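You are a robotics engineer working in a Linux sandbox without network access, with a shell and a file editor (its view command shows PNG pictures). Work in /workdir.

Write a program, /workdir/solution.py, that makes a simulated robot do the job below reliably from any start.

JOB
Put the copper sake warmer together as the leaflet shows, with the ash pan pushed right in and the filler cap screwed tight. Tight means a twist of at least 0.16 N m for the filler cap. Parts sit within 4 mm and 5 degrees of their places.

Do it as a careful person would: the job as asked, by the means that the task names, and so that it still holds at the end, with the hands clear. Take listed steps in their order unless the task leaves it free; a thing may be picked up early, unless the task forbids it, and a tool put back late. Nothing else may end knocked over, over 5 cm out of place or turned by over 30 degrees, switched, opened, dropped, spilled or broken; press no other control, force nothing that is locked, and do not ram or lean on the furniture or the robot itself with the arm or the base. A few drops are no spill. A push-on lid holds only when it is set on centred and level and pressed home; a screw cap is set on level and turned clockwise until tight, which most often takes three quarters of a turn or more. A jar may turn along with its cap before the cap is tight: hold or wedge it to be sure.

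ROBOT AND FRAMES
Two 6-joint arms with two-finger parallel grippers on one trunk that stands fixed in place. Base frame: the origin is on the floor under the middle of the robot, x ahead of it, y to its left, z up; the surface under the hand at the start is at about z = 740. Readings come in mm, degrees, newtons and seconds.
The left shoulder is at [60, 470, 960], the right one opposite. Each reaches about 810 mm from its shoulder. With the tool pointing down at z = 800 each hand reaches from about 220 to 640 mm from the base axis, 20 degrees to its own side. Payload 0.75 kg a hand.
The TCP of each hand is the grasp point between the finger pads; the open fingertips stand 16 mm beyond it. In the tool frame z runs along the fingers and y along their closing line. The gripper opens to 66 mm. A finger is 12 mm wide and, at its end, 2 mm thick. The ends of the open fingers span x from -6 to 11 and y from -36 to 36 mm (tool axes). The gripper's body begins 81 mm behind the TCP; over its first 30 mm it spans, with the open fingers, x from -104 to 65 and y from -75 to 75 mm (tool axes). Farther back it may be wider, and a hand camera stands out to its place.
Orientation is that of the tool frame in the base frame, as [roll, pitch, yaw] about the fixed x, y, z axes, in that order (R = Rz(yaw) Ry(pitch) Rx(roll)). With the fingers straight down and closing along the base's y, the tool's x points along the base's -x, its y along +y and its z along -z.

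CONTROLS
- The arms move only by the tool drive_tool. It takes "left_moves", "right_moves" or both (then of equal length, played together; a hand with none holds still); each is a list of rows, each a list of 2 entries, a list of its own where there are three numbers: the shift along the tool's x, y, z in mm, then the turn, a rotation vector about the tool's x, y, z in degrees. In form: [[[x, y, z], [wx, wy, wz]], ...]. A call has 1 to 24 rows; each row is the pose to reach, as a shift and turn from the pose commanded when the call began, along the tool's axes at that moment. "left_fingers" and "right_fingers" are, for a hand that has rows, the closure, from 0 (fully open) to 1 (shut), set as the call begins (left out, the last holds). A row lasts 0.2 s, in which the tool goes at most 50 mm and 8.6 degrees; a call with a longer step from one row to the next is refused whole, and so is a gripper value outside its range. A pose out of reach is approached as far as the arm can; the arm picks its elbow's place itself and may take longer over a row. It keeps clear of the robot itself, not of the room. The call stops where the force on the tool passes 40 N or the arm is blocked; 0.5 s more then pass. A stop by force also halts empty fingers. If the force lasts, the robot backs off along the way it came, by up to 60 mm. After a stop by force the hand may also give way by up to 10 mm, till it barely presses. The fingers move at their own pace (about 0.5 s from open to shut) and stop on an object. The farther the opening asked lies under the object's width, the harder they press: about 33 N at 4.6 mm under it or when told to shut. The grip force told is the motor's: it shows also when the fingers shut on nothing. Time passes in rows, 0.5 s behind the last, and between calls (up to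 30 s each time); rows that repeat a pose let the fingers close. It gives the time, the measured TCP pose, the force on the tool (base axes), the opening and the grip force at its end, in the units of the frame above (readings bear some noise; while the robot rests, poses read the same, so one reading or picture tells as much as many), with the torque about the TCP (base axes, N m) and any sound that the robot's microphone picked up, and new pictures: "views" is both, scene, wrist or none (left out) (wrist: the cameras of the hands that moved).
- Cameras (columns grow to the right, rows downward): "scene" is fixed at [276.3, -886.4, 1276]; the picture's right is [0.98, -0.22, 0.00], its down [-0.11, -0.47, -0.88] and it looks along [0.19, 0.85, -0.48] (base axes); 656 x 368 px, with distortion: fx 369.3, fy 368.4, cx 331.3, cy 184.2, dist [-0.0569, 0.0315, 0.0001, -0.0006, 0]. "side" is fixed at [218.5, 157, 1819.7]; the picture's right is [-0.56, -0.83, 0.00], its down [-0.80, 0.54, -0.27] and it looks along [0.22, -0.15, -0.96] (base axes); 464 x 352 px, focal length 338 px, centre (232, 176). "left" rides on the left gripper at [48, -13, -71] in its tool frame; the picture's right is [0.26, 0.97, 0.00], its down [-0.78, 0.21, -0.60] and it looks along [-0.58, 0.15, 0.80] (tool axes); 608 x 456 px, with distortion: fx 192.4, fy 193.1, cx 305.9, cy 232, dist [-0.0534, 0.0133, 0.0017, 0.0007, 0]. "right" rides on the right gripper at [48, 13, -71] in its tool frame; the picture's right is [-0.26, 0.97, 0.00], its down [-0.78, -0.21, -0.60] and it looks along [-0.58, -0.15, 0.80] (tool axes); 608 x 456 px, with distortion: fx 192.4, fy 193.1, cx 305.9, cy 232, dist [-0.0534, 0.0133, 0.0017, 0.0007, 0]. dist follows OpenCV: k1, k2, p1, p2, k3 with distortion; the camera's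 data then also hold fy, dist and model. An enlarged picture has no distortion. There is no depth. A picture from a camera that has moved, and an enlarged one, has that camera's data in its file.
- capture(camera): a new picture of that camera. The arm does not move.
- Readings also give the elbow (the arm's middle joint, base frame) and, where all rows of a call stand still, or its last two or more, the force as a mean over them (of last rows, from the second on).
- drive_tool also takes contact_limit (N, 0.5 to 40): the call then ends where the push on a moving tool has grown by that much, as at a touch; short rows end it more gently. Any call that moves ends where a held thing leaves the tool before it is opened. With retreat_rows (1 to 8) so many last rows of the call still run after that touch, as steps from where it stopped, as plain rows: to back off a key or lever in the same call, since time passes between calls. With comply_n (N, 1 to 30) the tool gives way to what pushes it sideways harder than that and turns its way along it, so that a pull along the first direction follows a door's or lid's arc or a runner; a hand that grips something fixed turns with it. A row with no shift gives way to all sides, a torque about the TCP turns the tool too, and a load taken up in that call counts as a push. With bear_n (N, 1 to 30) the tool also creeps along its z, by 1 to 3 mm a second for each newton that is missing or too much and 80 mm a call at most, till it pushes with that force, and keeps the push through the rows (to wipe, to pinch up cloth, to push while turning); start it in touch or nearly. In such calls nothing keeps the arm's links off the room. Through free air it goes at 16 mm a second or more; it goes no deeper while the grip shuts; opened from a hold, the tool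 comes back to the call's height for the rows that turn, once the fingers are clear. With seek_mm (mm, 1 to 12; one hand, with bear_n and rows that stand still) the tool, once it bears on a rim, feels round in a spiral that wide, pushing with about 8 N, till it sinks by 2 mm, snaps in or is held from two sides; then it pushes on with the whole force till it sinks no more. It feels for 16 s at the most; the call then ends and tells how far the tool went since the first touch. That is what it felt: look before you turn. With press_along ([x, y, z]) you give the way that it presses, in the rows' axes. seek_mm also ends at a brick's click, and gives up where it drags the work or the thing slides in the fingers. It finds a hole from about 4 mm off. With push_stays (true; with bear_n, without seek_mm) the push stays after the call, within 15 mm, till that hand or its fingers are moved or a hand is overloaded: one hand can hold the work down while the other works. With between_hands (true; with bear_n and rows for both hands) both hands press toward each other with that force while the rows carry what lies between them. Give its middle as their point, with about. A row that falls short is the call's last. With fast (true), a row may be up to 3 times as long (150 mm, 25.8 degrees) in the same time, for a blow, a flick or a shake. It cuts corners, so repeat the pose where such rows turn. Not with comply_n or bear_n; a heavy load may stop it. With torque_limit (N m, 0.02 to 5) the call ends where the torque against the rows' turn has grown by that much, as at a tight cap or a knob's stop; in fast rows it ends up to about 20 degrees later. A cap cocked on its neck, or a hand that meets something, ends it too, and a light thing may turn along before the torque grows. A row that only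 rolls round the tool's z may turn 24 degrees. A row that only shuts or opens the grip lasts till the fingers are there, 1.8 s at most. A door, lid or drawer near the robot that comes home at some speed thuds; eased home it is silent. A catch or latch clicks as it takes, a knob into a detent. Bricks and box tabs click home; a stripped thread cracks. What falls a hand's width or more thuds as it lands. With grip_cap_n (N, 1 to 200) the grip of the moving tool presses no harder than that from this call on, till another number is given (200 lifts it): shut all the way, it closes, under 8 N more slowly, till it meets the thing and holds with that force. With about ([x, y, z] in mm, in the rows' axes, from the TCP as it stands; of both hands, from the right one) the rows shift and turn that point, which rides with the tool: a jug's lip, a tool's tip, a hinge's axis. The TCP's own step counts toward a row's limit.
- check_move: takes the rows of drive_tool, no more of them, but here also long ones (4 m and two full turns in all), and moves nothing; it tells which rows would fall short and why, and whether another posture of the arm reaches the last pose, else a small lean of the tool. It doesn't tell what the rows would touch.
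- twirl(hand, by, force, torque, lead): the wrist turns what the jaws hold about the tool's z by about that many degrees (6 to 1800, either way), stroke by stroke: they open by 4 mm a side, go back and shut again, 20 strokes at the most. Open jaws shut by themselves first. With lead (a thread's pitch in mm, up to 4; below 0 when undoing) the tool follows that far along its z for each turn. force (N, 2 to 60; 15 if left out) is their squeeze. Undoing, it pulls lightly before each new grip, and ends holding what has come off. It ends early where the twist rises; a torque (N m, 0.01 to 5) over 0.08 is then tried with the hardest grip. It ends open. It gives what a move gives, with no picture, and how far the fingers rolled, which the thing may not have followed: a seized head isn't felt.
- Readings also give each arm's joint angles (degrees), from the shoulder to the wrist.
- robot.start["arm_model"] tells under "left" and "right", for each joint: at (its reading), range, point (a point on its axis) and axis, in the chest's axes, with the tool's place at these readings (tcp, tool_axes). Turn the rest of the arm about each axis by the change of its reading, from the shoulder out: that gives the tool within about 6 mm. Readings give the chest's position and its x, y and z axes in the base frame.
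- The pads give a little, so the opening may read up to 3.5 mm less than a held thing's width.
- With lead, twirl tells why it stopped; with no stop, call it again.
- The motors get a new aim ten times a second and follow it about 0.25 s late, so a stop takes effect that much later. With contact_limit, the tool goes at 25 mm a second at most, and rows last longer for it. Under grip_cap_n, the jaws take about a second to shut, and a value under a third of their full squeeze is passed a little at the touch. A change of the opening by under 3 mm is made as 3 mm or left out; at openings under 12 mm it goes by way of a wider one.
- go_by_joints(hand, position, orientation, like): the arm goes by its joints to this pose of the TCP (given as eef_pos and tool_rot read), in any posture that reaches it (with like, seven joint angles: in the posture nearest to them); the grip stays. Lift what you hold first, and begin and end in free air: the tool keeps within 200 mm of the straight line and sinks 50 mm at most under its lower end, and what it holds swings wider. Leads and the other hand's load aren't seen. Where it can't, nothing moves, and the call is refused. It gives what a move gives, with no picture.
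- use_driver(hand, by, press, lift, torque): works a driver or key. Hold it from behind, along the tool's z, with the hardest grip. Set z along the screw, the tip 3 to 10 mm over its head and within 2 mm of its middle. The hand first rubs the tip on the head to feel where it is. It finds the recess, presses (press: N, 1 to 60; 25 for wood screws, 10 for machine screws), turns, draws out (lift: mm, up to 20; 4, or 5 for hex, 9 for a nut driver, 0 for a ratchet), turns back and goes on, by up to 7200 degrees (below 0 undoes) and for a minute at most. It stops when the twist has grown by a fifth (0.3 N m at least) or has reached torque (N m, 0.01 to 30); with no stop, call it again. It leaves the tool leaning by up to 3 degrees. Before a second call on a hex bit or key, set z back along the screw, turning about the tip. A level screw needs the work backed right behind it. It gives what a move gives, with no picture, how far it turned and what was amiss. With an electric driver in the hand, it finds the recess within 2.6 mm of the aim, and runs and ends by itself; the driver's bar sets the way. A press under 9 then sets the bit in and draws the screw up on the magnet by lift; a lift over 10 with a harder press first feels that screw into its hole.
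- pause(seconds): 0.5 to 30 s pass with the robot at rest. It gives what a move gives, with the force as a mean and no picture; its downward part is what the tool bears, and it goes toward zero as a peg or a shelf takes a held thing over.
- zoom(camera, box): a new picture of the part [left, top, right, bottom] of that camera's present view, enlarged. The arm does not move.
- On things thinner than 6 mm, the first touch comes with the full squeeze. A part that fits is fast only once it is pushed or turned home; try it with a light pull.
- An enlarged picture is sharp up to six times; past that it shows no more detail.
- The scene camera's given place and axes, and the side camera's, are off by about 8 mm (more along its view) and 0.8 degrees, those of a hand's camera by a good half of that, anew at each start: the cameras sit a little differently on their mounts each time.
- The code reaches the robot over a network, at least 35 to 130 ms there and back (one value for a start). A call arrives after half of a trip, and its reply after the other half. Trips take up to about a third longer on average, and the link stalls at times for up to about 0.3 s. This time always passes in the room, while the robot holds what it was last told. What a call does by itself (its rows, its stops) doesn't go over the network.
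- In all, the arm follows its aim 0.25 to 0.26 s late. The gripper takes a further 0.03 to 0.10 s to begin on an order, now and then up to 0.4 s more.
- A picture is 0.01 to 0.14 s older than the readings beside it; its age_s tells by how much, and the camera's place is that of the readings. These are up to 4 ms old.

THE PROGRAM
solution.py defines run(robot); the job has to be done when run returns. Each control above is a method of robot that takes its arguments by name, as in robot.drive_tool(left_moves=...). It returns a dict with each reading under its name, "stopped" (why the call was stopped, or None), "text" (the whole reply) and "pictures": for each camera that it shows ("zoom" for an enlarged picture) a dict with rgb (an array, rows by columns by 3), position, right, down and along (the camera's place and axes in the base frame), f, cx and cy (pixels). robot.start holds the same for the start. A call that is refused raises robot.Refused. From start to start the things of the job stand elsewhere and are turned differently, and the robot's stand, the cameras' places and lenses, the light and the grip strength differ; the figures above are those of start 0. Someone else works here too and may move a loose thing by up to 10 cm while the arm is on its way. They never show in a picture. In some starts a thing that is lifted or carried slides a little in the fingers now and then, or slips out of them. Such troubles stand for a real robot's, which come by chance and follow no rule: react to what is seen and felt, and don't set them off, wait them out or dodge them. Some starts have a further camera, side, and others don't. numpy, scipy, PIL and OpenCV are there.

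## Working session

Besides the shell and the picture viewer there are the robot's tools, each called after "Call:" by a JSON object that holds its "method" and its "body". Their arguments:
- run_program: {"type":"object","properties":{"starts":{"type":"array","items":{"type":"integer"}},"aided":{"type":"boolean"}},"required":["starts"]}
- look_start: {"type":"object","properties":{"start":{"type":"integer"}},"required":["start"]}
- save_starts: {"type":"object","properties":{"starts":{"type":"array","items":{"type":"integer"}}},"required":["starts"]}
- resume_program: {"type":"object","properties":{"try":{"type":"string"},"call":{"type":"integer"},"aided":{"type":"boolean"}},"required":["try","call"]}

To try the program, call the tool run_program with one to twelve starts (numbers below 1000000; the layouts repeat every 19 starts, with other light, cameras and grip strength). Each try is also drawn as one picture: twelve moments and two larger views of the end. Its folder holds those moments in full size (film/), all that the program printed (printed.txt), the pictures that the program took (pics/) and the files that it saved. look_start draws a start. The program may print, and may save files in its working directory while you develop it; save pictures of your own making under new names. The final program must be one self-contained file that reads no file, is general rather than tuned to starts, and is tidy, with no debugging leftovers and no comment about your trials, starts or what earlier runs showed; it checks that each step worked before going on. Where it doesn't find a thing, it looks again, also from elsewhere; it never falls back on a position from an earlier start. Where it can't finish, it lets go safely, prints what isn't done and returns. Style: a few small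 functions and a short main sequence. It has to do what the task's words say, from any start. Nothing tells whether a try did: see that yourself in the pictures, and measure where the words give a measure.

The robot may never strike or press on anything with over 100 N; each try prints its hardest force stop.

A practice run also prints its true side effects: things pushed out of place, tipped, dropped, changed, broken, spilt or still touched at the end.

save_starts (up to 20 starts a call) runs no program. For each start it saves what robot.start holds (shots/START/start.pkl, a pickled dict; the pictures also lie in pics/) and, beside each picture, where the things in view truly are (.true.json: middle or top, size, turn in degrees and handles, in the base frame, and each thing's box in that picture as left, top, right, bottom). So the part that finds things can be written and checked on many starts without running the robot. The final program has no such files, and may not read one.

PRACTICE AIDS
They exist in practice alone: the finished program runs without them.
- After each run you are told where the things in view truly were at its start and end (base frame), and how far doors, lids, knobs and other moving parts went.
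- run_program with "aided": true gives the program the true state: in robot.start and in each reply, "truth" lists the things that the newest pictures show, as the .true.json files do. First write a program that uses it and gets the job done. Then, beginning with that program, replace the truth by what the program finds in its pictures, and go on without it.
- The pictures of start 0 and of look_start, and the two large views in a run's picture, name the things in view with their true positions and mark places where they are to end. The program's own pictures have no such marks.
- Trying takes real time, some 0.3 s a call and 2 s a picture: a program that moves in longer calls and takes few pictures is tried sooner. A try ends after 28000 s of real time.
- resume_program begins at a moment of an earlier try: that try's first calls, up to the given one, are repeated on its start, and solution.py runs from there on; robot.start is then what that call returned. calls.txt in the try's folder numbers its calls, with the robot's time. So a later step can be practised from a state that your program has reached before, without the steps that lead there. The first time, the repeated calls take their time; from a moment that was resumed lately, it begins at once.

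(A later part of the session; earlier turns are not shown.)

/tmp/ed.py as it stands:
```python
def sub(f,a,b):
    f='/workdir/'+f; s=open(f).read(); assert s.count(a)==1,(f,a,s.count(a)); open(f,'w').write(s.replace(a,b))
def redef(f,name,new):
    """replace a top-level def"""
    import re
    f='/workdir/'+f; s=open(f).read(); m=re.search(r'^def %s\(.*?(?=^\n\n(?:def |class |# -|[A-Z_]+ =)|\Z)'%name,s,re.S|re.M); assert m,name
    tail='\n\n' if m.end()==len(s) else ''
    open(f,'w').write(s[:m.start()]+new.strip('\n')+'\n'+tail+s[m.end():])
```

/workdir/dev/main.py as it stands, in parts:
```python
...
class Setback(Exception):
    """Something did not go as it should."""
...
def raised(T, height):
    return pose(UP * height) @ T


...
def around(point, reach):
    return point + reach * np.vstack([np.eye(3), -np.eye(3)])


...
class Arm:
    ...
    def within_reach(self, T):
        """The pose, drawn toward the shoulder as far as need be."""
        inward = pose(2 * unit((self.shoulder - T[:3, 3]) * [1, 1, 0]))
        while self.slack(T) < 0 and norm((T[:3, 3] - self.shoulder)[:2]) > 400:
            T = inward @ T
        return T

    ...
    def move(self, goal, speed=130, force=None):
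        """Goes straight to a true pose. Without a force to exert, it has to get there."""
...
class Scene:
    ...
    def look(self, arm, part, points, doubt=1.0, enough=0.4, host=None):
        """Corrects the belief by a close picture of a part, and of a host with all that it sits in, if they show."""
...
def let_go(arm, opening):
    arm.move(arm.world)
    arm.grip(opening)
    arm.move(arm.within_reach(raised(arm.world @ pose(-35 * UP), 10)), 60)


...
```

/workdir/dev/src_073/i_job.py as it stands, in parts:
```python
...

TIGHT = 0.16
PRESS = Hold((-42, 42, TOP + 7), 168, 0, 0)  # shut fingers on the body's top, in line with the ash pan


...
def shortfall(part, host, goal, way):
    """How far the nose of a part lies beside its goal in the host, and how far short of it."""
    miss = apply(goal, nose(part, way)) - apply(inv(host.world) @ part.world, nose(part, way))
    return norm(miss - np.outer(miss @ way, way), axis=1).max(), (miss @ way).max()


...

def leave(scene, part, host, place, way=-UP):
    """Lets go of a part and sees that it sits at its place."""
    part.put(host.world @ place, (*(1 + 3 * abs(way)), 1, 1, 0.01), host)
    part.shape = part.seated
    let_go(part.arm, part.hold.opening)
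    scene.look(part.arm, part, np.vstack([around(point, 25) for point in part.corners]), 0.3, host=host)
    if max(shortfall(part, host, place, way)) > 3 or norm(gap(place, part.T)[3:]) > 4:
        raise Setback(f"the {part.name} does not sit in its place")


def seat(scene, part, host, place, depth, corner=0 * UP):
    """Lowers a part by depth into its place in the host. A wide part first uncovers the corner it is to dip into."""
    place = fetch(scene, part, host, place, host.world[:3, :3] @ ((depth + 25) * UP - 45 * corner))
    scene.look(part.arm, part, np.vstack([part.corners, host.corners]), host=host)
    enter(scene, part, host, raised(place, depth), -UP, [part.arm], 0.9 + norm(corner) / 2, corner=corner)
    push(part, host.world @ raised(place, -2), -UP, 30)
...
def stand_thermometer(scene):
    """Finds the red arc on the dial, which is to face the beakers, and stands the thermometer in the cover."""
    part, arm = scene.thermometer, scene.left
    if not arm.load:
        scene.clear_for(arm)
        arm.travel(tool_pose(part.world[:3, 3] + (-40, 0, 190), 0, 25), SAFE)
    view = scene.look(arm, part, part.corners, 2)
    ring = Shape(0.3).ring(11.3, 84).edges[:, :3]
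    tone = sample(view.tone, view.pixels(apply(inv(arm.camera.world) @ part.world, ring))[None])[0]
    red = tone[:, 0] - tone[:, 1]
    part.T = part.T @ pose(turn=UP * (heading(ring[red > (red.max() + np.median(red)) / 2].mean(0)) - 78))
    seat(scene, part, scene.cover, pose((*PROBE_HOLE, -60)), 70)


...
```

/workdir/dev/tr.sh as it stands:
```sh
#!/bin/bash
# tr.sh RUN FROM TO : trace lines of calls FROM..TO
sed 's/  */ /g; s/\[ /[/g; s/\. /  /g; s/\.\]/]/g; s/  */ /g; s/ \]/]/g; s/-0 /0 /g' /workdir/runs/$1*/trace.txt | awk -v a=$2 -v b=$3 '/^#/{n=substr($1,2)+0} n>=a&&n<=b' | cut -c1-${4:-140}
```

```bash
cd /workdir; cat src/f_cell.py; cat dev/ed.py dev/build.py dev/sum.sh dev/tc.sh dev/sol.sh; ls
```

```text
# ---------------------------------------------------------------- looking

SAFE = 980  # a height at which the fingers clear everything
# Where the left hand takes its pictures, as x, y, z, yaw and tilt; the right hand mirrors it.
ROUND_A_PLACE = ((-50, 10, 1000, -10, 10), (-50, 70, 1000, -30, 0), (-50, -30, 1000, 15, 5))
STATIONS = ((430, 40, 1050, -10, 35), (370, 40, 1000, -35, 0), (520, 140, 1020, 15, 20),
            (400, 240, 1020, -45, 25), (550, 330, 1000, -10, 20), (370, 330, 1000, 10, 5))


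class Scene:
    def __init__(self, robot):
        self.robot, self.belief, self.whim, self.ends = robot, Belief(), 0, None
        self.arms = self.left, self.right = left, right = [Arm(robot, self.belief, name) for name in ("left", "right")]
        walls = [Hold((-113, 6, 113), 90, 26, 46), Hold((121, -15, 110), 90, 8.6, 30)]
        walls += [Hold((x, -66, 110), way, 8, 30) for x, way in ((2, 180), (40, 180), (20, 0), (60, 0))]
        handle = [Hold((0, y, 13), 90, 16, 34, tilts) for y, tilts in ((-44, range(15)), (-38, range(15, 70)))]
        frame = [Hold((0, y, 60), 90, 54, 66) for y in (0, -30)]
        legs = [Hold(apply(pose((-22, 50.1 * side, 17), -way * side * UP), (2, 0, 0)), -way * side, 5.5, 24, range(45, 70))
                for side in (-1, 1) for way in range(-5, 90, 10)]
        dial = [Hold((0, 0, 80), way, 36, 50) for way in range(0, 360, 10)]
        self.body = Part("body", right, body_shape(), TOP, walls, 360)
        self.cover = Part("bath cover", right, cover_shape(), 10, [Hold((-15, -28.8, 21), 180, 13.4, 34)], 360)
        self.pan = Part("ash pan", left, pan_shape(), 26, handle, 360, tilts=(20, 25, 30))
        self.grill = Part("grill", left, grill_shape(), 64, frame + legs, 180, tilts=range(0, 45, 5))
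        self.pot = Part("fire pot", left, pot_shape(), 76, [Hold((0, 0, 70), 0, 56, 66)])
        self.beakers = [Part("beaker", right, beaker_shape(), 116, [Hold((0, 0, 103), 0, 48, 62)]) for _ in range(2)]
        self.lids = [Part("beaker lid", right, lid_shape(), 12, [Hold((0, 0, 23), 0, 14, 34)]) for _ in range(2)]
        self.briquette = Part("briquette", left, briquette_shape(), 46, [Hold((0, 0, 42), 0, 44, 60)])
        self.thermometer = Part("thermometer", left, thermometer_shape(), 83, dial, foot=3.5, tilts=STEEP_TILTS)
        self.cap = Part("filler cap", right, cap_shape(), 18, [Hold((-2.2, 0, 11), 0, 32, 50)], tilts=[0])
        self.cover.seated, self.thermometer.turns = cover_shape(seated=True), [pose()]
        self.parts = [member for member in self.belief.members if isinstance(member, Part)]

    def known(self):
        return [part for part in self.parts if part.found]

    def screens(self, arm, but):
        camera, things = arm.camera.world, self.known() + [self.left.fingers, self.right.fingers]
        return [(thing.shape, inv(thing.world) @ camera) for thing in things if thing is not but]

    def compare(self, view, thing, least=25):
        """Fits a thing in a view. Gives the share of its edges that match, and what there is to learn."""
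        camera = view.arm.camera
        G = inv(adjoint(thing.world)) @ (thing.influence() - camera.influence())
        prior = inv(camera.world) @ thing.world
        found = best_fit(view, thing.shape, prior, G @ self.belief.P @ G.T, self.screens(view.arm, thing), least)
        if found is None:
            return None, None
        depth = 0.004 * np.r_[inv(prior)[:3, 3], 0, 0, 0]
        return found[1], (G, gap(prior, found[0]), found[2], np.outer(depth, depth) + 0.05 ** 2 * np.eye(6))

    def match(self, view, thing, enough=0.4, least=25):
        """Corrects the belief by a thing in a view, if it is there."""
        share, lesson = self.compare(view, thing, least)
        if share is None or share < enough:
            return False
        self.belief.learn(*lesson)
        view.T = view.arm.camera.world
        return True

    def replay(self, views):
        """Goes through earlier views, each with its arm as it was read then."""
        for view in views:
            view.arm.recall(*view.reading)
            view.T = view.arm.camera.world
            yield view
        for arm in self.arms:
            arm.recall(*arm.latest)

    def support(self, part, T, views, doubt):
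        """How well the nearest views bear out that the part stands at about T."""
        part.stand(T, doubt)
        middle = T[:3, 3] + UP * part.level
        views = sorted((view for view in views if view.shows(middle)), key=lambda view: norm(view.T[:3, 3] - middle))
        shares = [self.compare(view, part)[0] for view in self.replay(views[:4])]
        shares = [share for share in shares if share is not None]
        return (sum(shares) + 0.1) / (len(shares) + 0.3)

    def vacant(self, T):
        return all(outside(other.corners, T[:2, 3]) > 12 for other in self.known() if other.carrier is None)

    def discover(self, part, tours, enough, guises=(Part.rise,)):
        """Searches the views of each tour for a part on the table, and takes the best sighting if it is good enough."""
        part.found, blur, sightings = False, 2 if part is self.body else 1, []
        for guise, views in itertools.product(guises, tours):
            guise(part)
            places = [spot for spot in spots(views, part, (200, -640), (320, 640), blur) if self.vacant(spot[1])][:6]
            sightings += [(merit / 2 + self.support(part, T, views, 6 * blur), (guise, views, T)) for merit, T in places]
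        score, sighting = best(sightings)
        if score > enough:
            part.found, (guise, views, T) = True, sighting
            guise(part)
            part.stand(T, 6 * blur)
            for view in self.replay(views):
                self.match(view, part)
        return part.found

    def tour(self, arm, stations):
        """Pictures from several stations, each matched with the things that are known."""
        views, side = [], np.sign(arm.shoulder[1])
        for x, y, z, yaw, tilt in stations + self.whim * RANDOM.uniform(-1, 1, 5) * (15, 25, 0, 10, 0):
            arm.travel(tool_pose((x, y * side, z), yaw * side, tilt), SAFE)
            views.append(arm.view())
            for thing in [arm.fingers] + self.known():
                self.match(views[-1], thing, 0.55)
        return views

    def survey(self):
        """Finds the body, learns the arms' errors from it, and finds the other parts and the table's ends."""
        views = []
        for arm in self.arms:
            self.clear_for(arm)
            for station in STATIONS:
                views += self.tour(arm, [station])
                if not self.body.found:
                    self.discover(self.body, [views[-1:]], 0.6)
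        for view in self.replay(views):
            self.match(view, self.body, 0.55)
        for part in self.parts:
            if not (part.found or self.discover(part, [views], 0.65)):
                self.search(part)
        self.ends = table_ends(views, np.vstack([part.corners for part in self.parts]))

    def openness(self, part, views, end):
        """Whether the front or back end of a lying part is its mouth, which has a deep shadow inside the rim."""
        rim, vote = Shape().ring(0.9 * part.level, 0), 0
        for view in self.replay(views):
            T = inv(view.T) @ part.world @ part.lying @ pose(UP * (1 + end) * part.shape.corners[:, 0].max())
            points = visible(view, rim, T, self.screens(view.arm, part))[:, :3]
            if len(points) == len(rim.edges) and end * unit(inv(T)[:3, 3])[2] > 0.15:
                inner, outer = sample(view.rgb, view.pixels(apply(T, [0.72 * points, points]))).mean(2) + 0.5
                vote += 0.35 - np.percentile(inner, 15) / np.median(outer)
        return vote

    def search(self, part):
        """Looks for a part round its last place, then all over the table; first with the nearer hand, then the other."""
        part.found, last = False, part.world[:3, 3]
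        guises = (Part.rise, Part.topple) if part in (self.pot, self.briquette, *self.beakers) else (Part.rise,)
        for arm in sorted((arm for arm in self.arms if not arm.load), key=lambda arm: norm(arm.shoulder - last)):
            self.clear_for(arm)
            x, y = np.clip(last[0], 400, 650), np.clip(last[1] * np.sign(arm.shoulder[1]), -50, 500)
            near = self.tour(arm, np.add(ROUND_A_PLACE, (x, y, 0, 0, 0)))
            if self.discover(part, [near], 0.75):
                return
            views = near + self.tour(arm, np.add(STATIONS, (-20, 40, 0, 10, 5)))
            if self.discover(part, [near, views], 0.62, guises):
                if part.lying is not None and self.openness(part, views, 1) < self.openness(part, views, -1):
                    part.stand(part.world @ pose(turn=180 * UP), 4)
                return
        part.stand(pose(last), 20)
        raise Setback(f"the {part.name} is not to be found")

    def clear_for(self, worker):
        """Takes every arm but the worker out of the way."""
        for arm in self.arms:
            rest = tool_pose((300, arm.shoulder[1], 1050), 0, 0)
            if arm is not worker and norm(twist(arm.world, rest)[:3]) > 80:
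                arm.travel(rest, SAFE)

    def recognise(self, view, thing, doubt, enough, needed):
        """Matches a thing that may have moved a little or, if much of it shows and fits clearly better, a lot."""
        before, trials = self.belief.P, []
        for widen, least, handicap in ((doubt, 14, 0), (4, 65, 0.06), (12, 65, 0.1)):
            self.belief.P = before.copy()
            thing.loosen(widen)
            share, lesson = self.compare(view, thing, least)
            if share is not None:
                trials.append((share - handicap, (self.belief.P, lesson)))
                if share > 0.6:
                    break
        share, choice = best(trials)
        self.belief.P = choice[0] if share >= enough else before
        if share >= enough:
            self.belief.learn(*choice[1])
        elif needed or len(trials) > 1:
            raise Missing(thing)

    def look(self, arm, part, points, doubt=1.0, enough=0.4, host=None):
        """Corrects the belief by a close picture of a part, and of a host with all that it sits in, if they show."""
        view, hosts = arm.view(points), []
        while host is not None:
            host, hosts = host.carrier, [host] + hosts
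        self.match(view, arm.fingers)
        for thing in sorted(hosts + [part], key=lambda thing: isinstance(thing.carrier, Part)):
            if thing is part or thing.carrier is None:
                self.recognise(view, thing, doubt, enough, thing is part)
            else:
                thing.loosen(0.1)
                self.match(view, thing, enough, 14)
        return view


def sub(f,a,b):
    f='/workdir/'+f; s=open(f).read(); assert s.count(a)==1,(f,a,s.count(a)); open(f,'w').write(s.replace(a,b))
def redef(f,name,new):
    """replace a top-level def"""
    import re
    f='/workdir/'+f; s=open(f).read(); m=re.search(r'^def %s\(.*?(?=^\n\n(?:def |class |# -|[A-Z_]+ =)|\Z)'%name,s,re.S|re.M); assert m,name
    tail='\n\n' if m.end()==len(s) else ''
    open(f,'w').write(s[:m.start()]+new.strip('\n')+'\n'+tail+s[m.end():])
import glob
def text(): return ''.join(open(f).read() for f in sorted(glob.glob('/workdir/src/[a-z]_*.py'))).rstrip()+'\n'
def load():
    open('/workdir/dev/main.py','w').write(text())
    import importlib,sys
    sys.path.insert(0,'/workdir/dev'); importlib.invalidate_caches()
    return importlib.import_module('main')
#!/bin/bash
# sum.sh RUNPREFIX : short account of each try
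for d in /workdir/runs/$1*; do echo "== $(basename $d)"; sed 's/  */ /g; s/\[ /[/g; s/\. /  /g; s/\.\]/]/g; s/  */ /g; s/ \]/]/g; s/-0 /0 /g' $d/trace.txt | awk '
/ LEFT /{sub(/LEFT /,""); printf "%s; ",$0; next}
/SETBACK|GAVE UP|SOUND|Error/{print "\n !! " substr($0,1,170); next}
/STOP|SHORT/{s=$0; sub(/miss.*w[0-9]/,"",s); print "\n  ! " substr(s,1,150)}
/ line_up /{lu[$3$4]++}
/ mv l .* f[0-9]/{match($0,/ f[0-9]+/); f=substr($0,RSTART+2,RLENGTH-2)+0; if(pan)pf=f}
/slide_in/{pan=1} /DONE the ash pan/{pan=0}
END{printf "\n pan force %s; entries:",pf; for(k in lu) if(lu[k]>1+(k~/beaker/)) printf " %s=%d",k,lu[k]; print ""}'; done
#!/bin/bash
# compact trace
/workdir/dev/tr.sh $1 $2 $3 ${4:-125} | sed 's/ w[0-9.]* *$//; s/ see [lr] / /' | awk '{j=($2=="off"); printf "%s%s", (j?" | ":"\n"), (j? $3" "$5 : $0)}'; echo
#!/bin/bash
# sol.sh CKRUN FIRST LAST TRIES  |  sol.sh - LAST TRIES     (ck_k is saved before step k; 0 survey 1 body 2 pan 3 pot 4 briq 5 grill 6 cover 7,8 beakers 9,10 lids 11 therm 12 cap)
if [ "$1" = "-" ]; then C="go(robot,last=$2,tries=$3)"; else D=$(ls -d /workdir/runs/$1*|head -1); C="go(robot,'$D/ck_$2.pkl',$2,$3,$4)"; grep -h "CHECKPOINT $2\$" $D/trace.txt; fi
printf "import sys; sys.path.insert(0,'/workdir/dev')\nfrom hooks import *\ndef run(robot): $C\n" > /workdir/solution.py
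__pycache__
dev
pics
runs
shots
solution.py
src
start0
truth19.pkl
```

```bash
cd /workdir; ls runs | tail -14; dev/sum.sh 073 | cut -c1-420; cat dev/hooks.py | head -150
```

```text
069_start49
070_start49
071_start49
072_start49
073_start57
073_start58
073_start59
073_start60
073_start61
073_start62
073_start63
073_start64
073_start65
073_start66
== 073_start57
#230 ash pan [-0.3 -0.7 -0.9 -0.9 0.3 0]; #264 fire pot [0.5 -0.1 0.4 0 0.6 0]; #294 briquette [-0.7 0.3 -0.3 0.3 -0.4 0]; #327 grill [0.9 0.6 0.2 0.2 -0.4 -0]; #359 bath cover [-0.6 -0.3 0.2 -0.1 0 0]; #396 beaker [0.4 0.9 1.3 -0.1 0.1 -0]; #425 beaker [0 0.8 0.2 0 -0.1 0]; #453 beaker lid [-0.4 0.1 0.3 0.2 -0.6 0]; #479 beaker lid [-0.3 0 0.2 0.3 -0.3 -0]; #515 thermometer [-0.3 1.4 0.1 0.1 -0.4 -0]; #586 filler ca
 pan force 6; entries:
== 073_start58
#198 ash pan [-0.5 -0.5 -1.1 -0.9 0.2 -0]; #232 fire pot [0.3 -0.1 0 -0.1 0.5 -0]; #258 briquette [-0.1 0.6 0.5 0.4 -0.3 0]; #290 grill [0.4 0.6 -0.1 0.2 -0.2 0]; #320 bath cover [-0.6 -0.4 0.2 -0.2 0 0]; #349 beaker [-0.6 0.1 -0.5 0 0.4 -0]; #381 beaker [0.4 0.2 0.7 0.4 0.4 0]; #407 beaker lid [-0.2 0.2 -0.2 0.2 -0.2 -0]; #438 beaker lid [0.1 -0.1 2.1 0.2 -0.1 0]; #471 thermometer [0.5 0.6 0.4 -0.1 0.3 0]; #533 fill
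 pan force 6; entries:
== 073_start59

 !! #184 SETBACK the hand does not get to the body
#292 ash pan [0 -0.1 0.1 0.4 -0.5 0]; #327 fire pot [-0.2 -0.3 0.2 0 0.4 -0]; #362 briquette [0 0.7 -0.3 0.2 -0.4 0]; #390 grill [-0.6 -0.4 0.5 -0.3 0.3 0.2]; #427 bath cover [0 -0.1 -0.2 -0.6 -0.1 -0]; #463 beaker [0 -0.4 -0.3 -0.4 0.7 0]; #540 beaker [0.2 -0.5 0.7 -0.1 0 0]; #569 beaker lid [-0.2 0.1 0.7 0.7 0.2 -0]; #599 beaker lid [0.5 -0.6 5 0.4 -0.2 0]; 
 !! #599 SETBACK the beaker lid does not sit in its place
#632 beaker lid [-0.2 -0.5 -0.6 0.8 0 0]; #669 thermometer [-0.3 0.6 0.5 0.6 -0.1 0]; #735 filler cap [-0.4 0.7 0.2 0.5 0.1 -0]; 
 pan force 10; entries: beakerbath=7 beakerlid=3
== 073_start60

  ! #105 mv r [0 0 97] .0 STOP w 5 (right hand): the held thing left the tool; the commanded pose is now the measured one 

 !! #105 SETBACK the filler cap is not where it was
#304 ash pan [-0.1 -1 -0.8 -0.6 0.3 0]; 
  ! #322 mv l [0 0 60] .0 STOP ow 7 (left hand): the held thing left the tool; the commanded pose is now the measured one 

 !! #322 SETBACK the fire pot is not where it was
#399 fire pot [-0.5 0.3 0 0.3 0.2 -0]; #434 briquette [0.3 0.3 -0.2 0.4 -0.1 0]; #473 grill [-0.8 -0.7 0.1 -0.2 0.5 -0.1]; #506 bath cover [-0.8 -0.1 0.5 -0.3 0 0]; #545 beaker [1.4 -1 0.7 0 -0.2 -0]; #573 beaker [-0.2 0.5 1.3 -0.2 0.4 0]; #601 beaker lid [0.1 0.5 -1.3 0.1 0.3 -0]; #627 beaker lid [-0.1 -0.2 -0.2 0.3 -0.2 0]; #670 thermometer [1.2 0.4 1.1 0.2 -0.2 -0]; #737 filler cap [-0.2 0.5 -0.4 0.3 -0.1 0]; 
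 pan force 10; entries: beakerbath=3
== 073_start61

 !! #109 SETBACK the grill is not where it was

  ! #156 mv r [-53 51 -2] .1 f10 STOP ed in row 10 (right hand): the arm was blocked; the commanded pose is now the measured one 

  ! #157 mv r [-77 71 -0] .4 f10 STOP ed in row 10 (right hand): the arm was blocked; the commanded pose is now the measured one 
#271 ash pan [0.1 -0.3 -0.8 0.3 -0.1 -0]; #317 fire pot [0.3 0.1 -0.7 0.5 0.3 -0]; #346 briquette [0 0.3 0.9 0.6 0 0]; 
 !! #392 SETBACK the grill does not line up
#432 grill [0.2 -0.5 1 0.7 -0.6 0.1]; #463 bath cover [-0.1 -0.3 -0.4 -0.1 0 0]; #491 beaker [-0.9 1 -0.3 0.1 0.5 -0]; #521 beaker [-0.5 0.6 0.9 0.1 0.2 0]; #555 beaker lid [-0.2 0.2 0.7 0.2 -0.5 0]; #580 beaker lid [0.8 1 10.1 0.2 -0.4 0]; 
 !! #580 SETBACK the beaker lid does not sit in its place
#610 beaker lid [0.1 -0.1 1.8 0.3 -0.3 -0]; #655 thermometer [-0.7 1.1 0.9 0.4 -0.4 0]; #716 filler cap [3.8 -1.5 -0.4 -0.3 0.7 0]; 
 !! #716 SETBACK the filler cap does not sit in its place
#749 filler cap [-1.6 -0.8 2 0.1 0.2 -0]; 
 pan force 11; entries: ashpan=2 beakerlid=3 grillbody=3 firepot=2
== 073_start62

  ! #141 mv r [-118 -15 -0] .6 f10 STOP at 40 N (the readings are from after the stop); the commanded pose is now the measured one 
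#259 ash pan [-0.5 -0.8 -0.4 -0.4 0.6 0]; #295 fire pot [0.1 -0.4 0.1 -0.1 0.6 0]; #321 briquette [-0.4 1.4 0.3 0.3 0 0]; 
 !! #326 SETBACK the grill is not where it was
#385 grill [0.4 -0.1 0.6 0.5 -0.4 0.2]; #416 bath cover [-0.5 -0.4 0 -0.3 0 -0]; #447 beaker [1 0 1 -0.2 -0.3 -0]; #482 beaker [-0.2 -0.5 0.1 0.5 0.4 0]; #509 beaker lid [-0.1 0.5 0 0.1 0.3 -0]; #540 beaker lid [0.3 -0.3 0.6 0.3 -0.1 0]; #572 thermometer [-0.2 0.9 0.7 0.4 0.1 0]; #634 filler cap [-0.4 0.4 -0.4 0.1 -0.1 -0]; 
 pan force 8; entries:
== 073_start63
#251 ash pan [0 0.2 -0.4 0.1 -1.1 0]; #285 fire pot [-0.6 -0.6 0.1 0.1 0.4 -0]; #357 briquette [-0.3 0.6 -0.6 0.2 -0.5 0]; #390 grill [0.8 0 0.3 0.2 -0.2 -0.1]; #425 bath cover [0 0 -0.1 -0.1 0 0]; #463 beaker [-0.3 -0.2 0.3 -0.1 -0.1 -0]; #502 beaker [-0.4 0.5 -0.3 0.3 0.1 -0]; #538 beaker lid [-0.5 0.2 0.6 0.2 -0.1 0]; #563 beaker lid [0.1 0 0 0.2 0 0]; #602 thermometer [-0.8 0.4 -0.3 0 -0.1 0]; #671 filler cap [0.
 pan force 12; entries: beakerbath=3 ashpan=2 briquettefire=4
== 073_start64
#259 ash pan [-0.3 -0.2 -0.2 0.7 -0.1 0]; #300 fire pot [-0.4 0.7 -0.3 -0.1 0.2 -0]; #327 briquette [0.9 0.3 0.7 0.4 -0.1 0]; #362 grill [0.7 -0.3 0.7 0.2 -0.4 0.1]; #396 bath cover [0.2 -0.1 0.2 -0.3 -0.1 -0]; #430 beaker [-0.8 0.4 -0.2 0.3 0.4 0]; #457 beaker [0.1 0 0.2 -0.5 0.4 0]; #484 beaker lid [0 -0.7 -0.3 0.8 -0.2 0]; #512 beaker lid [0.2 0.5 0.3 0.4 0.3 0]; #546 thermometer [-0.3 0.4 0.8 0.1 -0.3 0]; #611 fi
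 pan force 11; entries:
== 073_start65

  ! #109 mv r [-97 84 -3] .2 f10 STOP ed in row 11 (right hand): the arm was blocked; the commanded pose is now the measured one 

  ! #110 mv r [-79 72 -1] .0 f10 STOP ped in row 9 (right hand): the arm was blocked; the commanded pose is now the measured one 

  ! #111 mv r [-143 131 -2] .2 f10 STOP ed in row 10 (right hand): the arm was blocked; the commanded pose is now the measured one 

  ! #151 mv r [-59 52 -4] .0 f10 STOP ped in row 9 (right hand): the arm was blocked; the commanded pose is now the measured one 
#289 ash pan [-0.2 -0.9 -0.4 -0.7 0.2 0]; #328 fire pot [-0.3 0 -0.7 0.1 -0.2 -0]; #365 briquette [0.7 -0.5 0.6 0.4 0.1 -0]; #401 grill [-0.1 -0.5 0.7 0.5 0 0.1]; #433 bath cover [-0.8 -0.5 0.5 -0.1 0 0]; #464 beaker [-0.1 -1.2 -0.3 -0.1 0 0]; #493 beaker [0.5 -0.6 1 0.3 -0.4 0]; #519 beaker lid [0 0.1 0.1 0 0 -0]; #549 beaker lid [0.4 -0.7 3.1 0 -0.1 0]; 
 !! #549 SETBACK the beaker lid does not sit in its place
#580 beaker lid [0.5 0.5 0.5 -0.1 -0.3 -0]; #615 thermometer [-0.6 0.6 0.7 0.9 -0.2 -0]; #689 filler cap [-0.4 0 -0.5 -0.1 0 0]; 
 pan force 9; entries: ashpan=2 fillercap=2 beakerlid=3 briquettefire=2 firepot=2
== 073_start66

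 !! #138 SETBACK the ash pan is not where it was
#231 ash pan [-0.5 -0.7 -0.7 -1.4 0.6 0]; #264 fire pot [0.3 0 0.2 -0.2 0.6 -0]; #301 briquette [-1.2 1.1 0.2 0.2 -0.2 -0]; #359 grill [-0.5 0.3 0.7 -0.6 0.2 0.1]; #393 bath cover [0 -0.3 0 -0.4 -0.1 -0]; #425 beaker [0.2 -0.6 0.2 -0.1 0.4 -0]; #454 beaker [-0.2 -0.5 1.6 0.2 0.5 0]; #484 beaker lid [-0.3 0.1 0.7 0.1 -0.2 -0]; #512 beaker lid [-0.3 -1 2.5 0.3 -0.5 0]; #545 thermometer [-0.3 0.9 0.2 0.2 0.1 0]; #605 fi
 pan force 5; entries:
"""Logging, overlays and checkpoints for practice runs."""
from dbg import *
import re,rec,os,traceback,copy,sys
LOG=open('trace.txt','w'); CASES=open('cases.pkl','wb'); ST={'S':None,'R':None,'view':None,'drawn':[],'base':0}
def say(*a):
    print('#%d'%(ST['R'].n+ST['base']),*a,file=LOG,flush=True)
def flush():
    v=ST['view']
    if v is not None and ST['drawn']:
        os.makedirs('ov',exist_ok=True)
        im=(255*(v.rgb[:,:,::-1]/255.)**.6).astype(np.uint8)
        for px,col in ST['drawn']:
            for u in px: cv2.circle(im,tuple((u*16).round().astype(int)),40 if col==(255,0,255) else 9,col,-1,cv2.LINE_AA,4)
        cv2.imwrite('ov/%03d.jpg'%v.n,im,[1,92])
    ST['view']=None; ST['drawn']=[]
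_view=Arm.view
def view(s,points=None):
    flush(); v=_view(s,points); v.n=ST['R'].n+ST['base']; ST['view']=v
    o=[a for a in ST['S'].arms if a is not s][0]; P=apply(inv(v.T)@o.world,hand_points(o.opening)); P=P[v.contains(P)]
    if len(P): ST['drawn'].append((v.pixels(P),(255,0,255)))
    return v
Arm.view=view
_match=Scene.match; _compare=Scene.compare
def compare(s,v,t,*a):
    r=_compare(s,v,t,*a); ST['last']=r; ST.setdefault('all',[]).append(r[0]); return r
def record(s,v,t,before,sh,ok,note=''):
    if v is ST['view'] and sh is not None:
        key=lambda x:getattr(x,'name',None) or v.arm.opening
        others=[x for x in s.known()+[v.arm.fingers] if x is not t]
        pickle.dump(dict(n=v.n-ST['base'],name=key(t),prior=before,T=inv(v.arm.camera.world)@t.world,ok=ok,share=sh,cam=v.arm.camera.world,carrier=getattr(t.carrier,'name',None),screens=[(key(x),inv(x.world)@v.arm.camera.world) for x in others]),CASES); CASES.flush()
        T=inv(v.arm.camera.world)@t.world; E=visible(v,t.shape,T,s.screens(v.arm,t))
        ST['drawn'].append((v.pixels(apply(T,E[:,:3])),(0,255,0) if ok else (0,0,255)))
        if not ST.get('quiet') and (t is not v.arm.fingers or sh<.5): say('  see',v.arm.name[0],getattr(t,'name','fingers'),note or '%.2f'%sh,'n%d'%len(E),gap(before,T).round(1) if ok else 'NO')
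def match(s,v,t,*a,**k):
    before=inv(v.arm.camera.world)@t.world; ok=_match(s,v,t,*a,**k); record(s,v,t,before,ST['last'][0],ok); return ok
_rec=Scene.recognise
def recognise(s,v,t,*a,**k):
    before=inv(v.arm.camera.world)@t.world; ST['all']=[]; ok=False
    try: r=_rec(s,v,t,*a,**k); ok=True; return r
    finally:
        sh=[x for x in ST['all'] if x is not None]
        if sh: record(s,v,t,before,max(sh),ok,'/'.join('%.2f'%x for x in sh))
        else: say('  see',v.arm.name[0],t.name,'hidden')
Scene.match=match; Scene.compare=compare; Scene.recognise=recognise
_tour=Scene.tour
def tour(s,*a):
    ST['quiet']=True; r=_tour(s,*a); ST['quiet']=False; return r
Scene.tour=tour
_glide=Arm.glide
def glide(s,goal,speed,force):
    w=s.world; x=_glide(s,goal,speed,force); r=ST['R'].last; m=re.search(r'\(row \d+: ([^;(]*)',r['text'])
    if not ST.get('quiet') or m or x: say('  mv',s.name[0],twist(w,goal)[:3].round(0),'miss',twist(goal,s.world).round(1),'F',np.round(r[s.name+'_wrist_force']),'w%.1f'%s.opening,'' if force is None else 'f%.0f'%norm(force),'STOP '+x[-90:] if x else '','SHORT '+m.group(1) if m else '')
    return x
Arm.glide=glide
_grip=Arm.grip
def grip(s,o,*a,**k):
    _grip(s,o,*a,**k); say('  grip',o,'->',s.opening)
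Arm.grip=grip
def traced(name):
    f=getattr(M,name)
    def g(*a,**k):
        say(name,*[x.name for x in a if hasattr(x,'name')],*['tilt%.0f hd%.0f'%(np.degrees(np.arccos(-x[2,2])),heading(x[:3,1])-90) for x in a if name=='take' and isinstance(x,np.ndarray)]); return f(*a,**k)
    setattr(M,name,g)
for n in ('take','set_aside','stand_up','carry','leave','line_up','seat','draw_near','recover','slide_in','screw_on'):
    if hasattr(M,n): traced(n)
_short=M.shortfall
def shortfall(*a):
    r=_short(*a); say('  off %.1f short %.1f'%r); return r
M.shortfall=shortfall
def save(S,tag):
    R=S.robot; S.robot=None
    for a in S.arms: a.robot=None
    pickle.dump((S,R.n+ST['base']),open('ck_%s.pkl'%tag,'wb')); S.robot=R
    for a in S.arms: a.robot=R
    say('CHECKPOINT',tag)
def begin(robot,ck=None):
    R=ST['R']=rec.Recorder(robot)
    if ck is None: S=Scene(R)
    else:
        S,ST['base']=pickle.load(open(ck,'rb')); S.robot=R; S.whim=0; S.ends=getattr(S,'ends',[-550,440])
        for a in S.arms: a.robot=R
        F=Scene(rec_fake())
        for a in S.arms:
            a.fingers.shape=finger_shape(a.drawn); a.pressing=getattr(a,'pressing',False); a.wrist=getattr(a,'wrist',0)
            if a.name+'_eef_pos' in robot.start: a.note(robot.start)
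            if not hasattr(a,'mount'):
                st=next(rec.entries(os.path.dirname(ck)+'/log.pkl'))[2]; a.mount=Arm(Fake(st),Belief(),a.name).mount
        for p,q in zip(S.parts,F.parts):
            for k,v in vars(q).items():
                if k not in('belief','carrier','T','span','found','hold','origin') and not isinstance(v,(Thing,Arm)): setattr(p,k,v)
            p.arm=getattr(S,q.arm.name); p.origin=getattr(p,'origin',None)
            if isinstance(p.carrier,Part): p.shape=p.seated
    ST['S']=S; return S
def rec_fake(): return Fake(pickle.load(open('/workdir/shots/0/start.pkl','rb')))
class guard:
    def __enter__(s): return s
    def __exit__(s,t,e,tb):
        flush()
        if t: say(''.join(traceback.format_exception(t,e,tb)[-4:])); print('FAILED',repr(e)[:200])
        return True

_leave=M.leave
def leave(S,part,host,place,*a):
    try: _leave(S,part,host,place,*a)
    finally: say('LEFT',part.name,gap(place,part.T).round(1))
M.leave=leave
_spin=Arm.spin
def spin(s,a,*r,**k):
    x=_spin(s,a,*r,**k); say('  spin %.0f j6 %.1f M %.2f z %.1f w%.1f'%(a,s.wrist,x[s.name+'_wrist_torque'][2],s.reading[2,3],s.opening),(x['stopped'] or '')[:50]); return x
Arm.spin=spin
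_call=Arm.call
def call(s,*a,**k):
    r=_call(s,*a,**k)
    for l in r['text'].split('\n'):
        if 'sound' in l or 'heard' in l: say('SOUND',l)
    return r
Arm.call=call
_recover=M.recover
def recover(S,e):
    say('SETBACK',e); print('#%d'%(ST['R'].n+ST['base']),e); _recover(S,e)
M.recover=recover
def go(robot,ck=None,first=0,last=99,tries=2):
    """ck_k is saved before step k; step 0 is the survey"""
    S=begin(robot,ck)
    with guard():
        for k,(name,step) in enumerate(M.steps(S)):
            if not first<=k<=last: continue
            e=M.persist(S,step,tries)
            if e: say('GAVE UP',name,e); print('GAVE UP',name,'#%d'%(ST['R'].n+ST['base']),e); break
            say('DONE',name); save(S,str(k+1))
        M.persist(S,partial(M.withdraw,S),2)
def go_missing(robot,ck,call,index,first,last,tries=3):
    """resumes after a part has slipped"""
    S=begin(robot,ck); ST['base']=call
    for a in S.arms: a.command=a.reading
    with guard():
        M.recover(S,Missing(S.parts[index]))
        for k,(name,step) in enumerate(M.steps(S)):
            if not first<=k<=last: continue
            e=M.persist(S,step,tries)
            if e: say('GAVE UP',name,e); print('GAVE UP',name,e); break
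            say('DONE',name)
        M.persist(S,partial(M.withdraw,S),2)
_support=Scene.support
def support(s,part,T,views,doubt):
    r=_support(s,part,T,views,doubt)
    ST.setdefault('sup',[]).append((round(float(r),2),part.lying is not None,*T[:2,3].astype(int).tolist()))
    return r
Scene.support=support
_disc=Scene.discover
```

```bash
cd /workdir; dev/tc.sh 073_start61 570 582; dev/tc.sh 073_start59 592 600;  dev/tc.sh 073_start65 542 550; dev/tc.sh 073_start61 706 717
```

```text
#570 mv r [-2 1 -14] miss [0.4 -0.4 -2.6 -0.5 0.4 0.3] F [15 13 0]
#571 body hidden
#571 beaker lid 0.87 n136 [0 0 0.1 0 0 -0]
#571 beaker 0.97 n36 [0 0.1 -0.1 0 0 -0] | 0.6 6.5
#572 mv r [0 0 -4] miss [0.4 -0.2 0.4 0.1 -0.1 0.2] F [14 13 -1]
#573 body hidden
#573 beaker lid 0.89 n140 [0 0 0 0 0 0]
#573 beaker 0.98 n30 [0.1 -0.2 0 0 0 0] | 0.2 3.0
#574 mv r [0 0 -7] miss [-1.2 -1.2 -2.6 -0.3 0.4 0.3] F [0 0 4] w13.0 f2 
#575 body hidden
#575 beaker lid 0.89 n137 [0 0 0.1 0 0 -0] | 2.1 -6.7
#576 mv r [1 1 -2] miss [1.1 0.6 1.7 0.3 -0.3 -0.3] F [6 5 10] w13.0 f1 
#576 leave beaker lid beaker
#577 mv r [0 0 0] miss [0.1 0.3 0.1 0.1 -0.1 -0] F [2 2 5]
#578 grip 34 -> 33.9
#579 mv r [-6 -8 44] miss [-0.7 0.5 1.7 0.2 -0.2 -0.1] F [1 2 -6]
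#580 body 0.72 n50 [1.9 -5.3 -2.6 -0.1 0 -0]
#580 bath cover 0.41 n128 [-0.1 5.2 -7.3 -0.2 0.1 -0]
#580 beaker lid 0.79 n236 [1 1.3 10.4 0.1 -0.4 0] | 1.3 10.1
#580 LEFT beaker lid [0.8 1 10.1 0.2 -0.4 0]
#580 SETBACK the beaker lid does not sit in its place
#580 recover
#581 mv r [-149 -384 70] miss [-3.3 -1.3 -10.5 1.3 -0.6 -0] F [8 -1 1]
#582 mv l [57 -218 -15] miss [-0.2 -0.8 -4 0.8 0.5 0] F [-7 6 -4]

#592 body hidden
#592 beaker lid 0.82 n164 [0 0 0 0 0 -0]
#592 beaker 0.94 n29 [0.1 0 -0.2 0 -0.1 -0] | 0.6 2.3
#593 mv r [0 -1 -6] miss [-1.5 -0.4 -1.5 -0.4 0.5 0] F [1 0 4] w13.5 f3 
#594 body hidden
#594 beaker lid 0.85 n163 [0 0 0 -0.1 0 0] | 1.8 -5.2
#595 mv r [1 1 -4] miss [-0.5 -0.3 1.8 0 -0.1 -0] F [14 14 1] w13.5 f1 
#595 leave beaker lid beaker
#596 mv r [0 0 0] miss [0 0 0.1 0 0 0] F [9 7 -1]
#597 grip 34 -> 34.5
#598 mv r [-5 -4 44] miss [0.4 0.8 1.7 0.3 0.2 -0.1] F [3 2 -5]
#599 body 0.66 n53 [0.3 -2.2 -1 0 0 -0.1]
#599 bath cover 0.84 n139 [-2 1.9 -3.7 -0.4 -0.1 -0.1]
#599 beaker lid 0.74 n240 [0.5 -0.9 5.5 0.5 -0.2 0] | 0.8 5.0
#599 LEFT beaker lid [0.5 -0.6 5 0.4 -0.2 0]
#599 SETBACK the beaker lid does not sit in its place
#599 recover
#600 mv r [-165 -371 70] miss [-2.1 1.2 -4.2 1.5 -0.4 0] F [8 1 1]

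#542 body hidden
#542 beaker lid 0.87 n163 [0 0 0 0 0 -0]
#542 beaker 0.97 n32 [0 0 0 -0.1 0 0] | 0.1 1.9
#543 mv r [0 0 -6] miss [0.2 -0.6 -2.5 -0.2 0.3 -0.3] F [2 2 6] w13.2 f2 
#544 body hidden
#544 beaker lid 0.84 n158 [0.2 0.1 0.1 0.1 -0.4 -0] | 0.7 -6.4
#545 mv r [0 1 -3] miss [0.5 -0.6 2.4 0.1 -0.1 -0.2] F [-8 -8 4] w13.2 f1 
#545 leave beaker lid beaker
#546 mv r [0 0 0] miss [0.8 0.9 -0.1 0.2 -0.2 -0] F [3 3 6]
#547 grip 34 -> 34.2
#548 mv r [-7 -6 44] miss [0.4 1.1 1.4 0.4 -0.1 0] F [4 4 -6]
#549 body 0.73 n52 [0 -1.8 -1.1 0 -0.1 -0.2]
#549 bath cover 0.85 n131 [-1 1.7 -1.9 0 -0.1 0.1]
#549 beaker lid 0.84 n238 [0.4 -1 3.5 0 -0.1 0] | 0.8 3.1
#549 LEFT beaker lid [0.4 -0.7 3.1 0 -0.1 0]
#549 SETBACK the beaker lid does not sit in its place
#549 recover
#550 mv r [-158 -378 74] miss [-3.7 0.2 -3.6 1.3 -0.3 -0.2] F [7 1 2]

#706 grip 0 -> 31.0
#707 spin 260 j6 54.8 M -0.20 z 889.4 w31.0 stopped in row 19 (right hand): the torque grew by
#708 spin 4 j6 56.2 M 0.14 z 889.4
#709 spin 4 j6 60.1 M 0.21 z 889.4
#710 spin 4 j6 63.3 M 0.34 z 889.4
#711 grip 50 -> 49.6
#712 spin -65 j6 0.8 M 0.00 z 889.5
#712 leave filler cap body
#713 mv r [0 0 0] miss [0.5 0.1 -1 0.3 -0.2 1.1] F [6 6 2]
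#714 grip 50 -> 49.6
#715 mv r [0 0 45] miss [0.3 0.5 -3.5 -0.4 0.5 0.5] F [2 1 -6]
#716 body 0.50 n53 [0.5 -5.8 -0.3 -0.4 -0.1 0.1]
#716 filler cap 0.79 n131 [4.1 -1.6 -0.3 -0.3 0.7 -0.1] | 4.1 -0.4
#716 LEFT filler cap [3.8 -1.5 -0.4 -0.3 0.7 0]
#716 SETBACK the filler cap does not sit in its place
#716 recover
#717 mv r [0 0 0] miss [0.4 0.2 0.9 0 -0.2 -0] F [5 5 -3]
```

```bash
cd /workdir; dev/tc.sh 073_start59 172 186; dev/tc.sh 073_start62 134 146; dev/tc.sh 073_start61 366 393 110
```

```text
#172 mv l [0 0 201] miss [-0.9 1.6 0.3 0.2 -0.4 -0.3] F [4 0 -6]
#173 mv l [-143 -6 26] miss [-0.9 -0.6 3.1 0.1 -0.3 0.5] F [11 2 1]
#174 mv l [-143 -5 23] miss [-0.5 -0.6 1.2 -0.2 -0.1 -0] F [7 1 1]
#174 take right body tilt20 hd-180
#175 grip 30 -> 30.0
#176 mv r [100 199 -36] miss [0.5 -0.6 -3.6 -0.7 0 -0.4] F [-8 -5 -1]
#177 mv r [99 200 -32] miss [0.7 -1.3 -6.2 -0.6 0.5 0.3] F [-16 -12 -4]
#178 mv r [-1 1 -44] miss [1.4 -0.7 0.4 -0.1 0 -0] F [6 4 4]
#179 body 0.56/0.57/0.57 n516 [-1.2 -0.5 -0.3 -0.4 -0.1 0.1]
#180 mv r [-1 3 -39] miss [-2 0.1 -2.4 -0.3 0.1 -0.2] F [-7 -5 2]
#181 body 0.74 n210 [1.5 -1.4 -1.2 -0.4 -0.1 -0.1]
#182 mv r [3 10 -25] miss [-0.5 3.1 2.8 0.2 0.1 0.5] F [-13 -11 2]
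#183 mv r [1 -3 -3] miss [-0.9 1.8 -1.2 0.2 -0.1 0.1] F [18 14 -3]
#184 mv r [1 -2 1] miss [1.7 3.2 6.1 0.4 -0.5 -0] F [17 14 -2]
#184 SETBACK the hand does not get to the body
#184 recover
#185 mv r [0 0 0] miss [0.1 0 0.2 0 0 0] F [15 11 -2]
#186 grip 50 -> 50.0

#134 mv r [-2 0 -56] miss [-1.4 0.5 -2.1 0.2 0.4 0.1] F [4 4 3]
#135 body 0.72 n318 [0.4 0.3 -0.4 -0.1 0.1 0.1]
#136 mv r [2 -1 -36] miss [1.5 -0.9 2.7 0.1 -0.1 -0.5] F [1 2 5]
#137 body 0.85 n101 [0 0.5 0.3 0 0 -0.1]
#138 mv r [22 11 -27] miss [0.9 0.8 -0.4 -0.1 0.1 0.1] F [-14 -12 2]
#139 mv r [-1 -1 0] miss [-0.2 -0.1 -1.3 0 0 0.2] F [21 17 -6]
#140 grip 0 -> 8.6
#141 mv r [-118 -15 -0] miss [111.1 12 0.3 -0.1 -0.8 22.9] F [-21 -18 3] w8.6 f10 STOP at 40 N (the readings are from after t
#142 mv r [-114 -14 -0] miss [8.3 -7.5 -0.4 1 -1.1 -1.4] F [19 11 -4] w8.6 f10 
#143 mv r [-122 -7 0] miss [0.6 1.7 3.2 1.3 -2.7 -0.3] F [16 16 -10] w9.9 f10 
#144 mv r [0 0 0] miss [-0.1 -0.2 -0.1 1.1 -1.1 -0.7] F [1 7 -2]
#145 grip 30 -> 29.8
#146 mv r [-24 9 33] miss [1.9 -0.6 -3.2 -1 -0.2 1.6] F [1 2 -6]

#366 body 0.70 n319 [0.1 0.4 0 0 0.1 0.2]
#366 grill 0.66 n329 [0.4 0.3 -0.4 0.3 -0.3 0]
#366 line_up grill body
#367 body 0.71 n105 [-0.1 0.1 0.1 0 0 -0.1]
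#367 grill 0.75 n273 [0 -0.1 0.1 0 0 0] | 1.7 23.3
#368 mv l [-2 -1 -14] miss [0.3 1.6 0.2 0.2 0.2 -0.1] F [16 -13 0]
#369 body 0.80 n73 [0.1 0.1 0.1 0 0 -0]
#369 grill 0.79 n329 [0 -0.1 0.1 -0.1 0 -0] | 1.4 9.5
#370 mv l [-1 -1 -6] miss [-0.6 1.5 -1.9 0.1 0 0.4] F [11 -10 1]
#371 body 0.80 n54 [0 0 0.1 0 0 -0]
#371 grill 0.78 n330 [0 0 0 0 0 -0] | 1.5 2.3
#372 mv l [0 -1 0] miss [0 -0.2 1.4 -0.1 -0.2 0.1] F [-13 13 -4]
#373 body 0.80 n68 [0 -0.3 0 0 0 -0]
#373 grill 0.78 n329 [0 0 0 0 0 -0] | 1.7 4.3
#374 mv l [-1 1 -1] miss [0 -0.2 1.6 0.1 -0.1 0.1] F [6 -6 -3]
#375 body 0.78 n68 [0 -0.1 0 0 0 -0]
#375 grill 0.78 n329 [0 0 0 0 0 0] | 1.4 4.4
#376 mv l [-1 1 -2] miss [0.2 -0.4 -0.9 -0.2 -0.1 0.1] F [14 -14 -0]
#377 body 0.83 n62 [0.1 -0.1 0.1 0 0 -0]
#377 grill 0.78 n329 [0 0 0 0 0 0] | 1.5 2.0
#378 mv l [-1 1 1] miss [-1.1 1.4 -1.4 0.4 0.3 -0.4] F [-1 1 -6]
#379 body 0.74 n55 [-0.2 0 0 0 0 -0]
#379 grill 0.78 n329 [0 0 0 0 0 -0] | 2.1 1.5
#380 mv l [1 -1 1] miss [1.3 -0.4 3.4 -0.1 -0.3 0.1] F [-2 2 -7]
#381 body 0.78 n74 [0.3 0.2 0.2 0 0 -0]
#381 grill 0.78 n329 [0 0 0 0 0 -0] | 2.2 6.8
#382 mv l [-2 1 -4] miss [1 -1.1 1.3 -0.4 -0.5 0] F [14 -13 -0]
#383 body 0.80 n74 [0 -0.1 0 0 0 -0]
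#383 grill 0.78 n329 [0 0 0 0 0 0] | 3.2 5.2
#384 mv l [0 0 10] miss [0.1 -0.4 0.4 -0.1 0 0] F [0 0 -8]
#385 mv l [-2 2 -7] miss [-0.8 0 -2.4 -0.2 0.3 0] F [3 -3 -2]
#386 body 0.76 n63 [0.1 0.1 0.1 0 0 0]
#386 grill 0.78 n329 [0 0 0 0 0 0] | 0.9 6.1
#387 mv l [0 0 -3] miss [1.6 -0.3 2.9 -0.2 -0.5 -0] F [5 -5 2]
#388 body 0.83 n75 [0.1 -0.1 0 0 0 0]
#388 grill 0.77 n329 [0 0 0 0 0 -0] | 3.2 6.5
#389 mv l [0 0 10] miss [0.1 -0.9 2.6 -0.1 0.1 -0.5] F [-2 2 -7]
#390 mv l [-2 2 -10] miss [0 0.2 -1.1 -0.1 0.1 0] F [11 -12 1]
#391 body 0.78 n73 [0 0 0.1 0 0 0]
#391 grill 0.79 n329 [0 0 0 0 0 0] | 0.5 8.1
#392 mv l [0 0 -5] miss [0 0.7 -1.6 0.1 -0.1 0.1] F [2 -2 4]
#392 SETBACK the grill does not line up
#392 recover
#393 mv l [0 0 38] miss [0 0.3 -3.1 0.3 0.5 0.1] F [1 -2 -8]
```

```bash
cd /workdir/dev; cat > _e.py <<'EOF'
from ed import *
sub('src/i_job.py', ".mean(0)) - 78))", ".mean(0)) - RED_ARC))")
sub('src/i_job.py', "TIGHT = 0.16\n", "TIGHT = 0.16\nRED_ARC = 80  # the heading of the red arc's middle on the thermometer's dial\n")
redef('src/i_job.py', 'leave', '''
def leave(scene, part, host, place, way=-UP):
    """Lets go of a part and sees that it sits at its place; in doubt it looks again from higher up."""
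    arm, expect = part.arm, lambda: part.put(host.world @ place, (*(1 + 3 * abs(way)), 1, 1, 0.01), host)
    expect()
    part.shape = part.seated
    let_go(arm, part.hold.opening)
    for margin in (25, 80):
        scene.look(arm, part, np.vstack([around(point, margin) for point in part.corners]), 0.3, host=host)
        if max(shortfall(part, host, place, way)) < 3 and norm(gap(place, part.T)[3:]) < 4:
            return
        arm.move(arm.within_reach(raised(arm.world, 50)))
        expect()
    raise Setback(f"the {part.name} does not sit in its place")
''')
EOF
python3 _e.py; awk 'length>120{print FILENAME":"FNR": "length}' ../src/*.py
```

```text
../src/b_shapes.py:62: 122
../src/b_shapes.py:77: 125
../src/c_vision.py:77: 128
../src/c_vision.py:150: 124
../src/d_belief.py:77: 123
../src/e_arm.py:194: 122
../src/f_cell.py:18: 123
../src/f_cell.py:88: 121
../src/f_cell.py:136: 121
../src/h_body.py:5: 121
```

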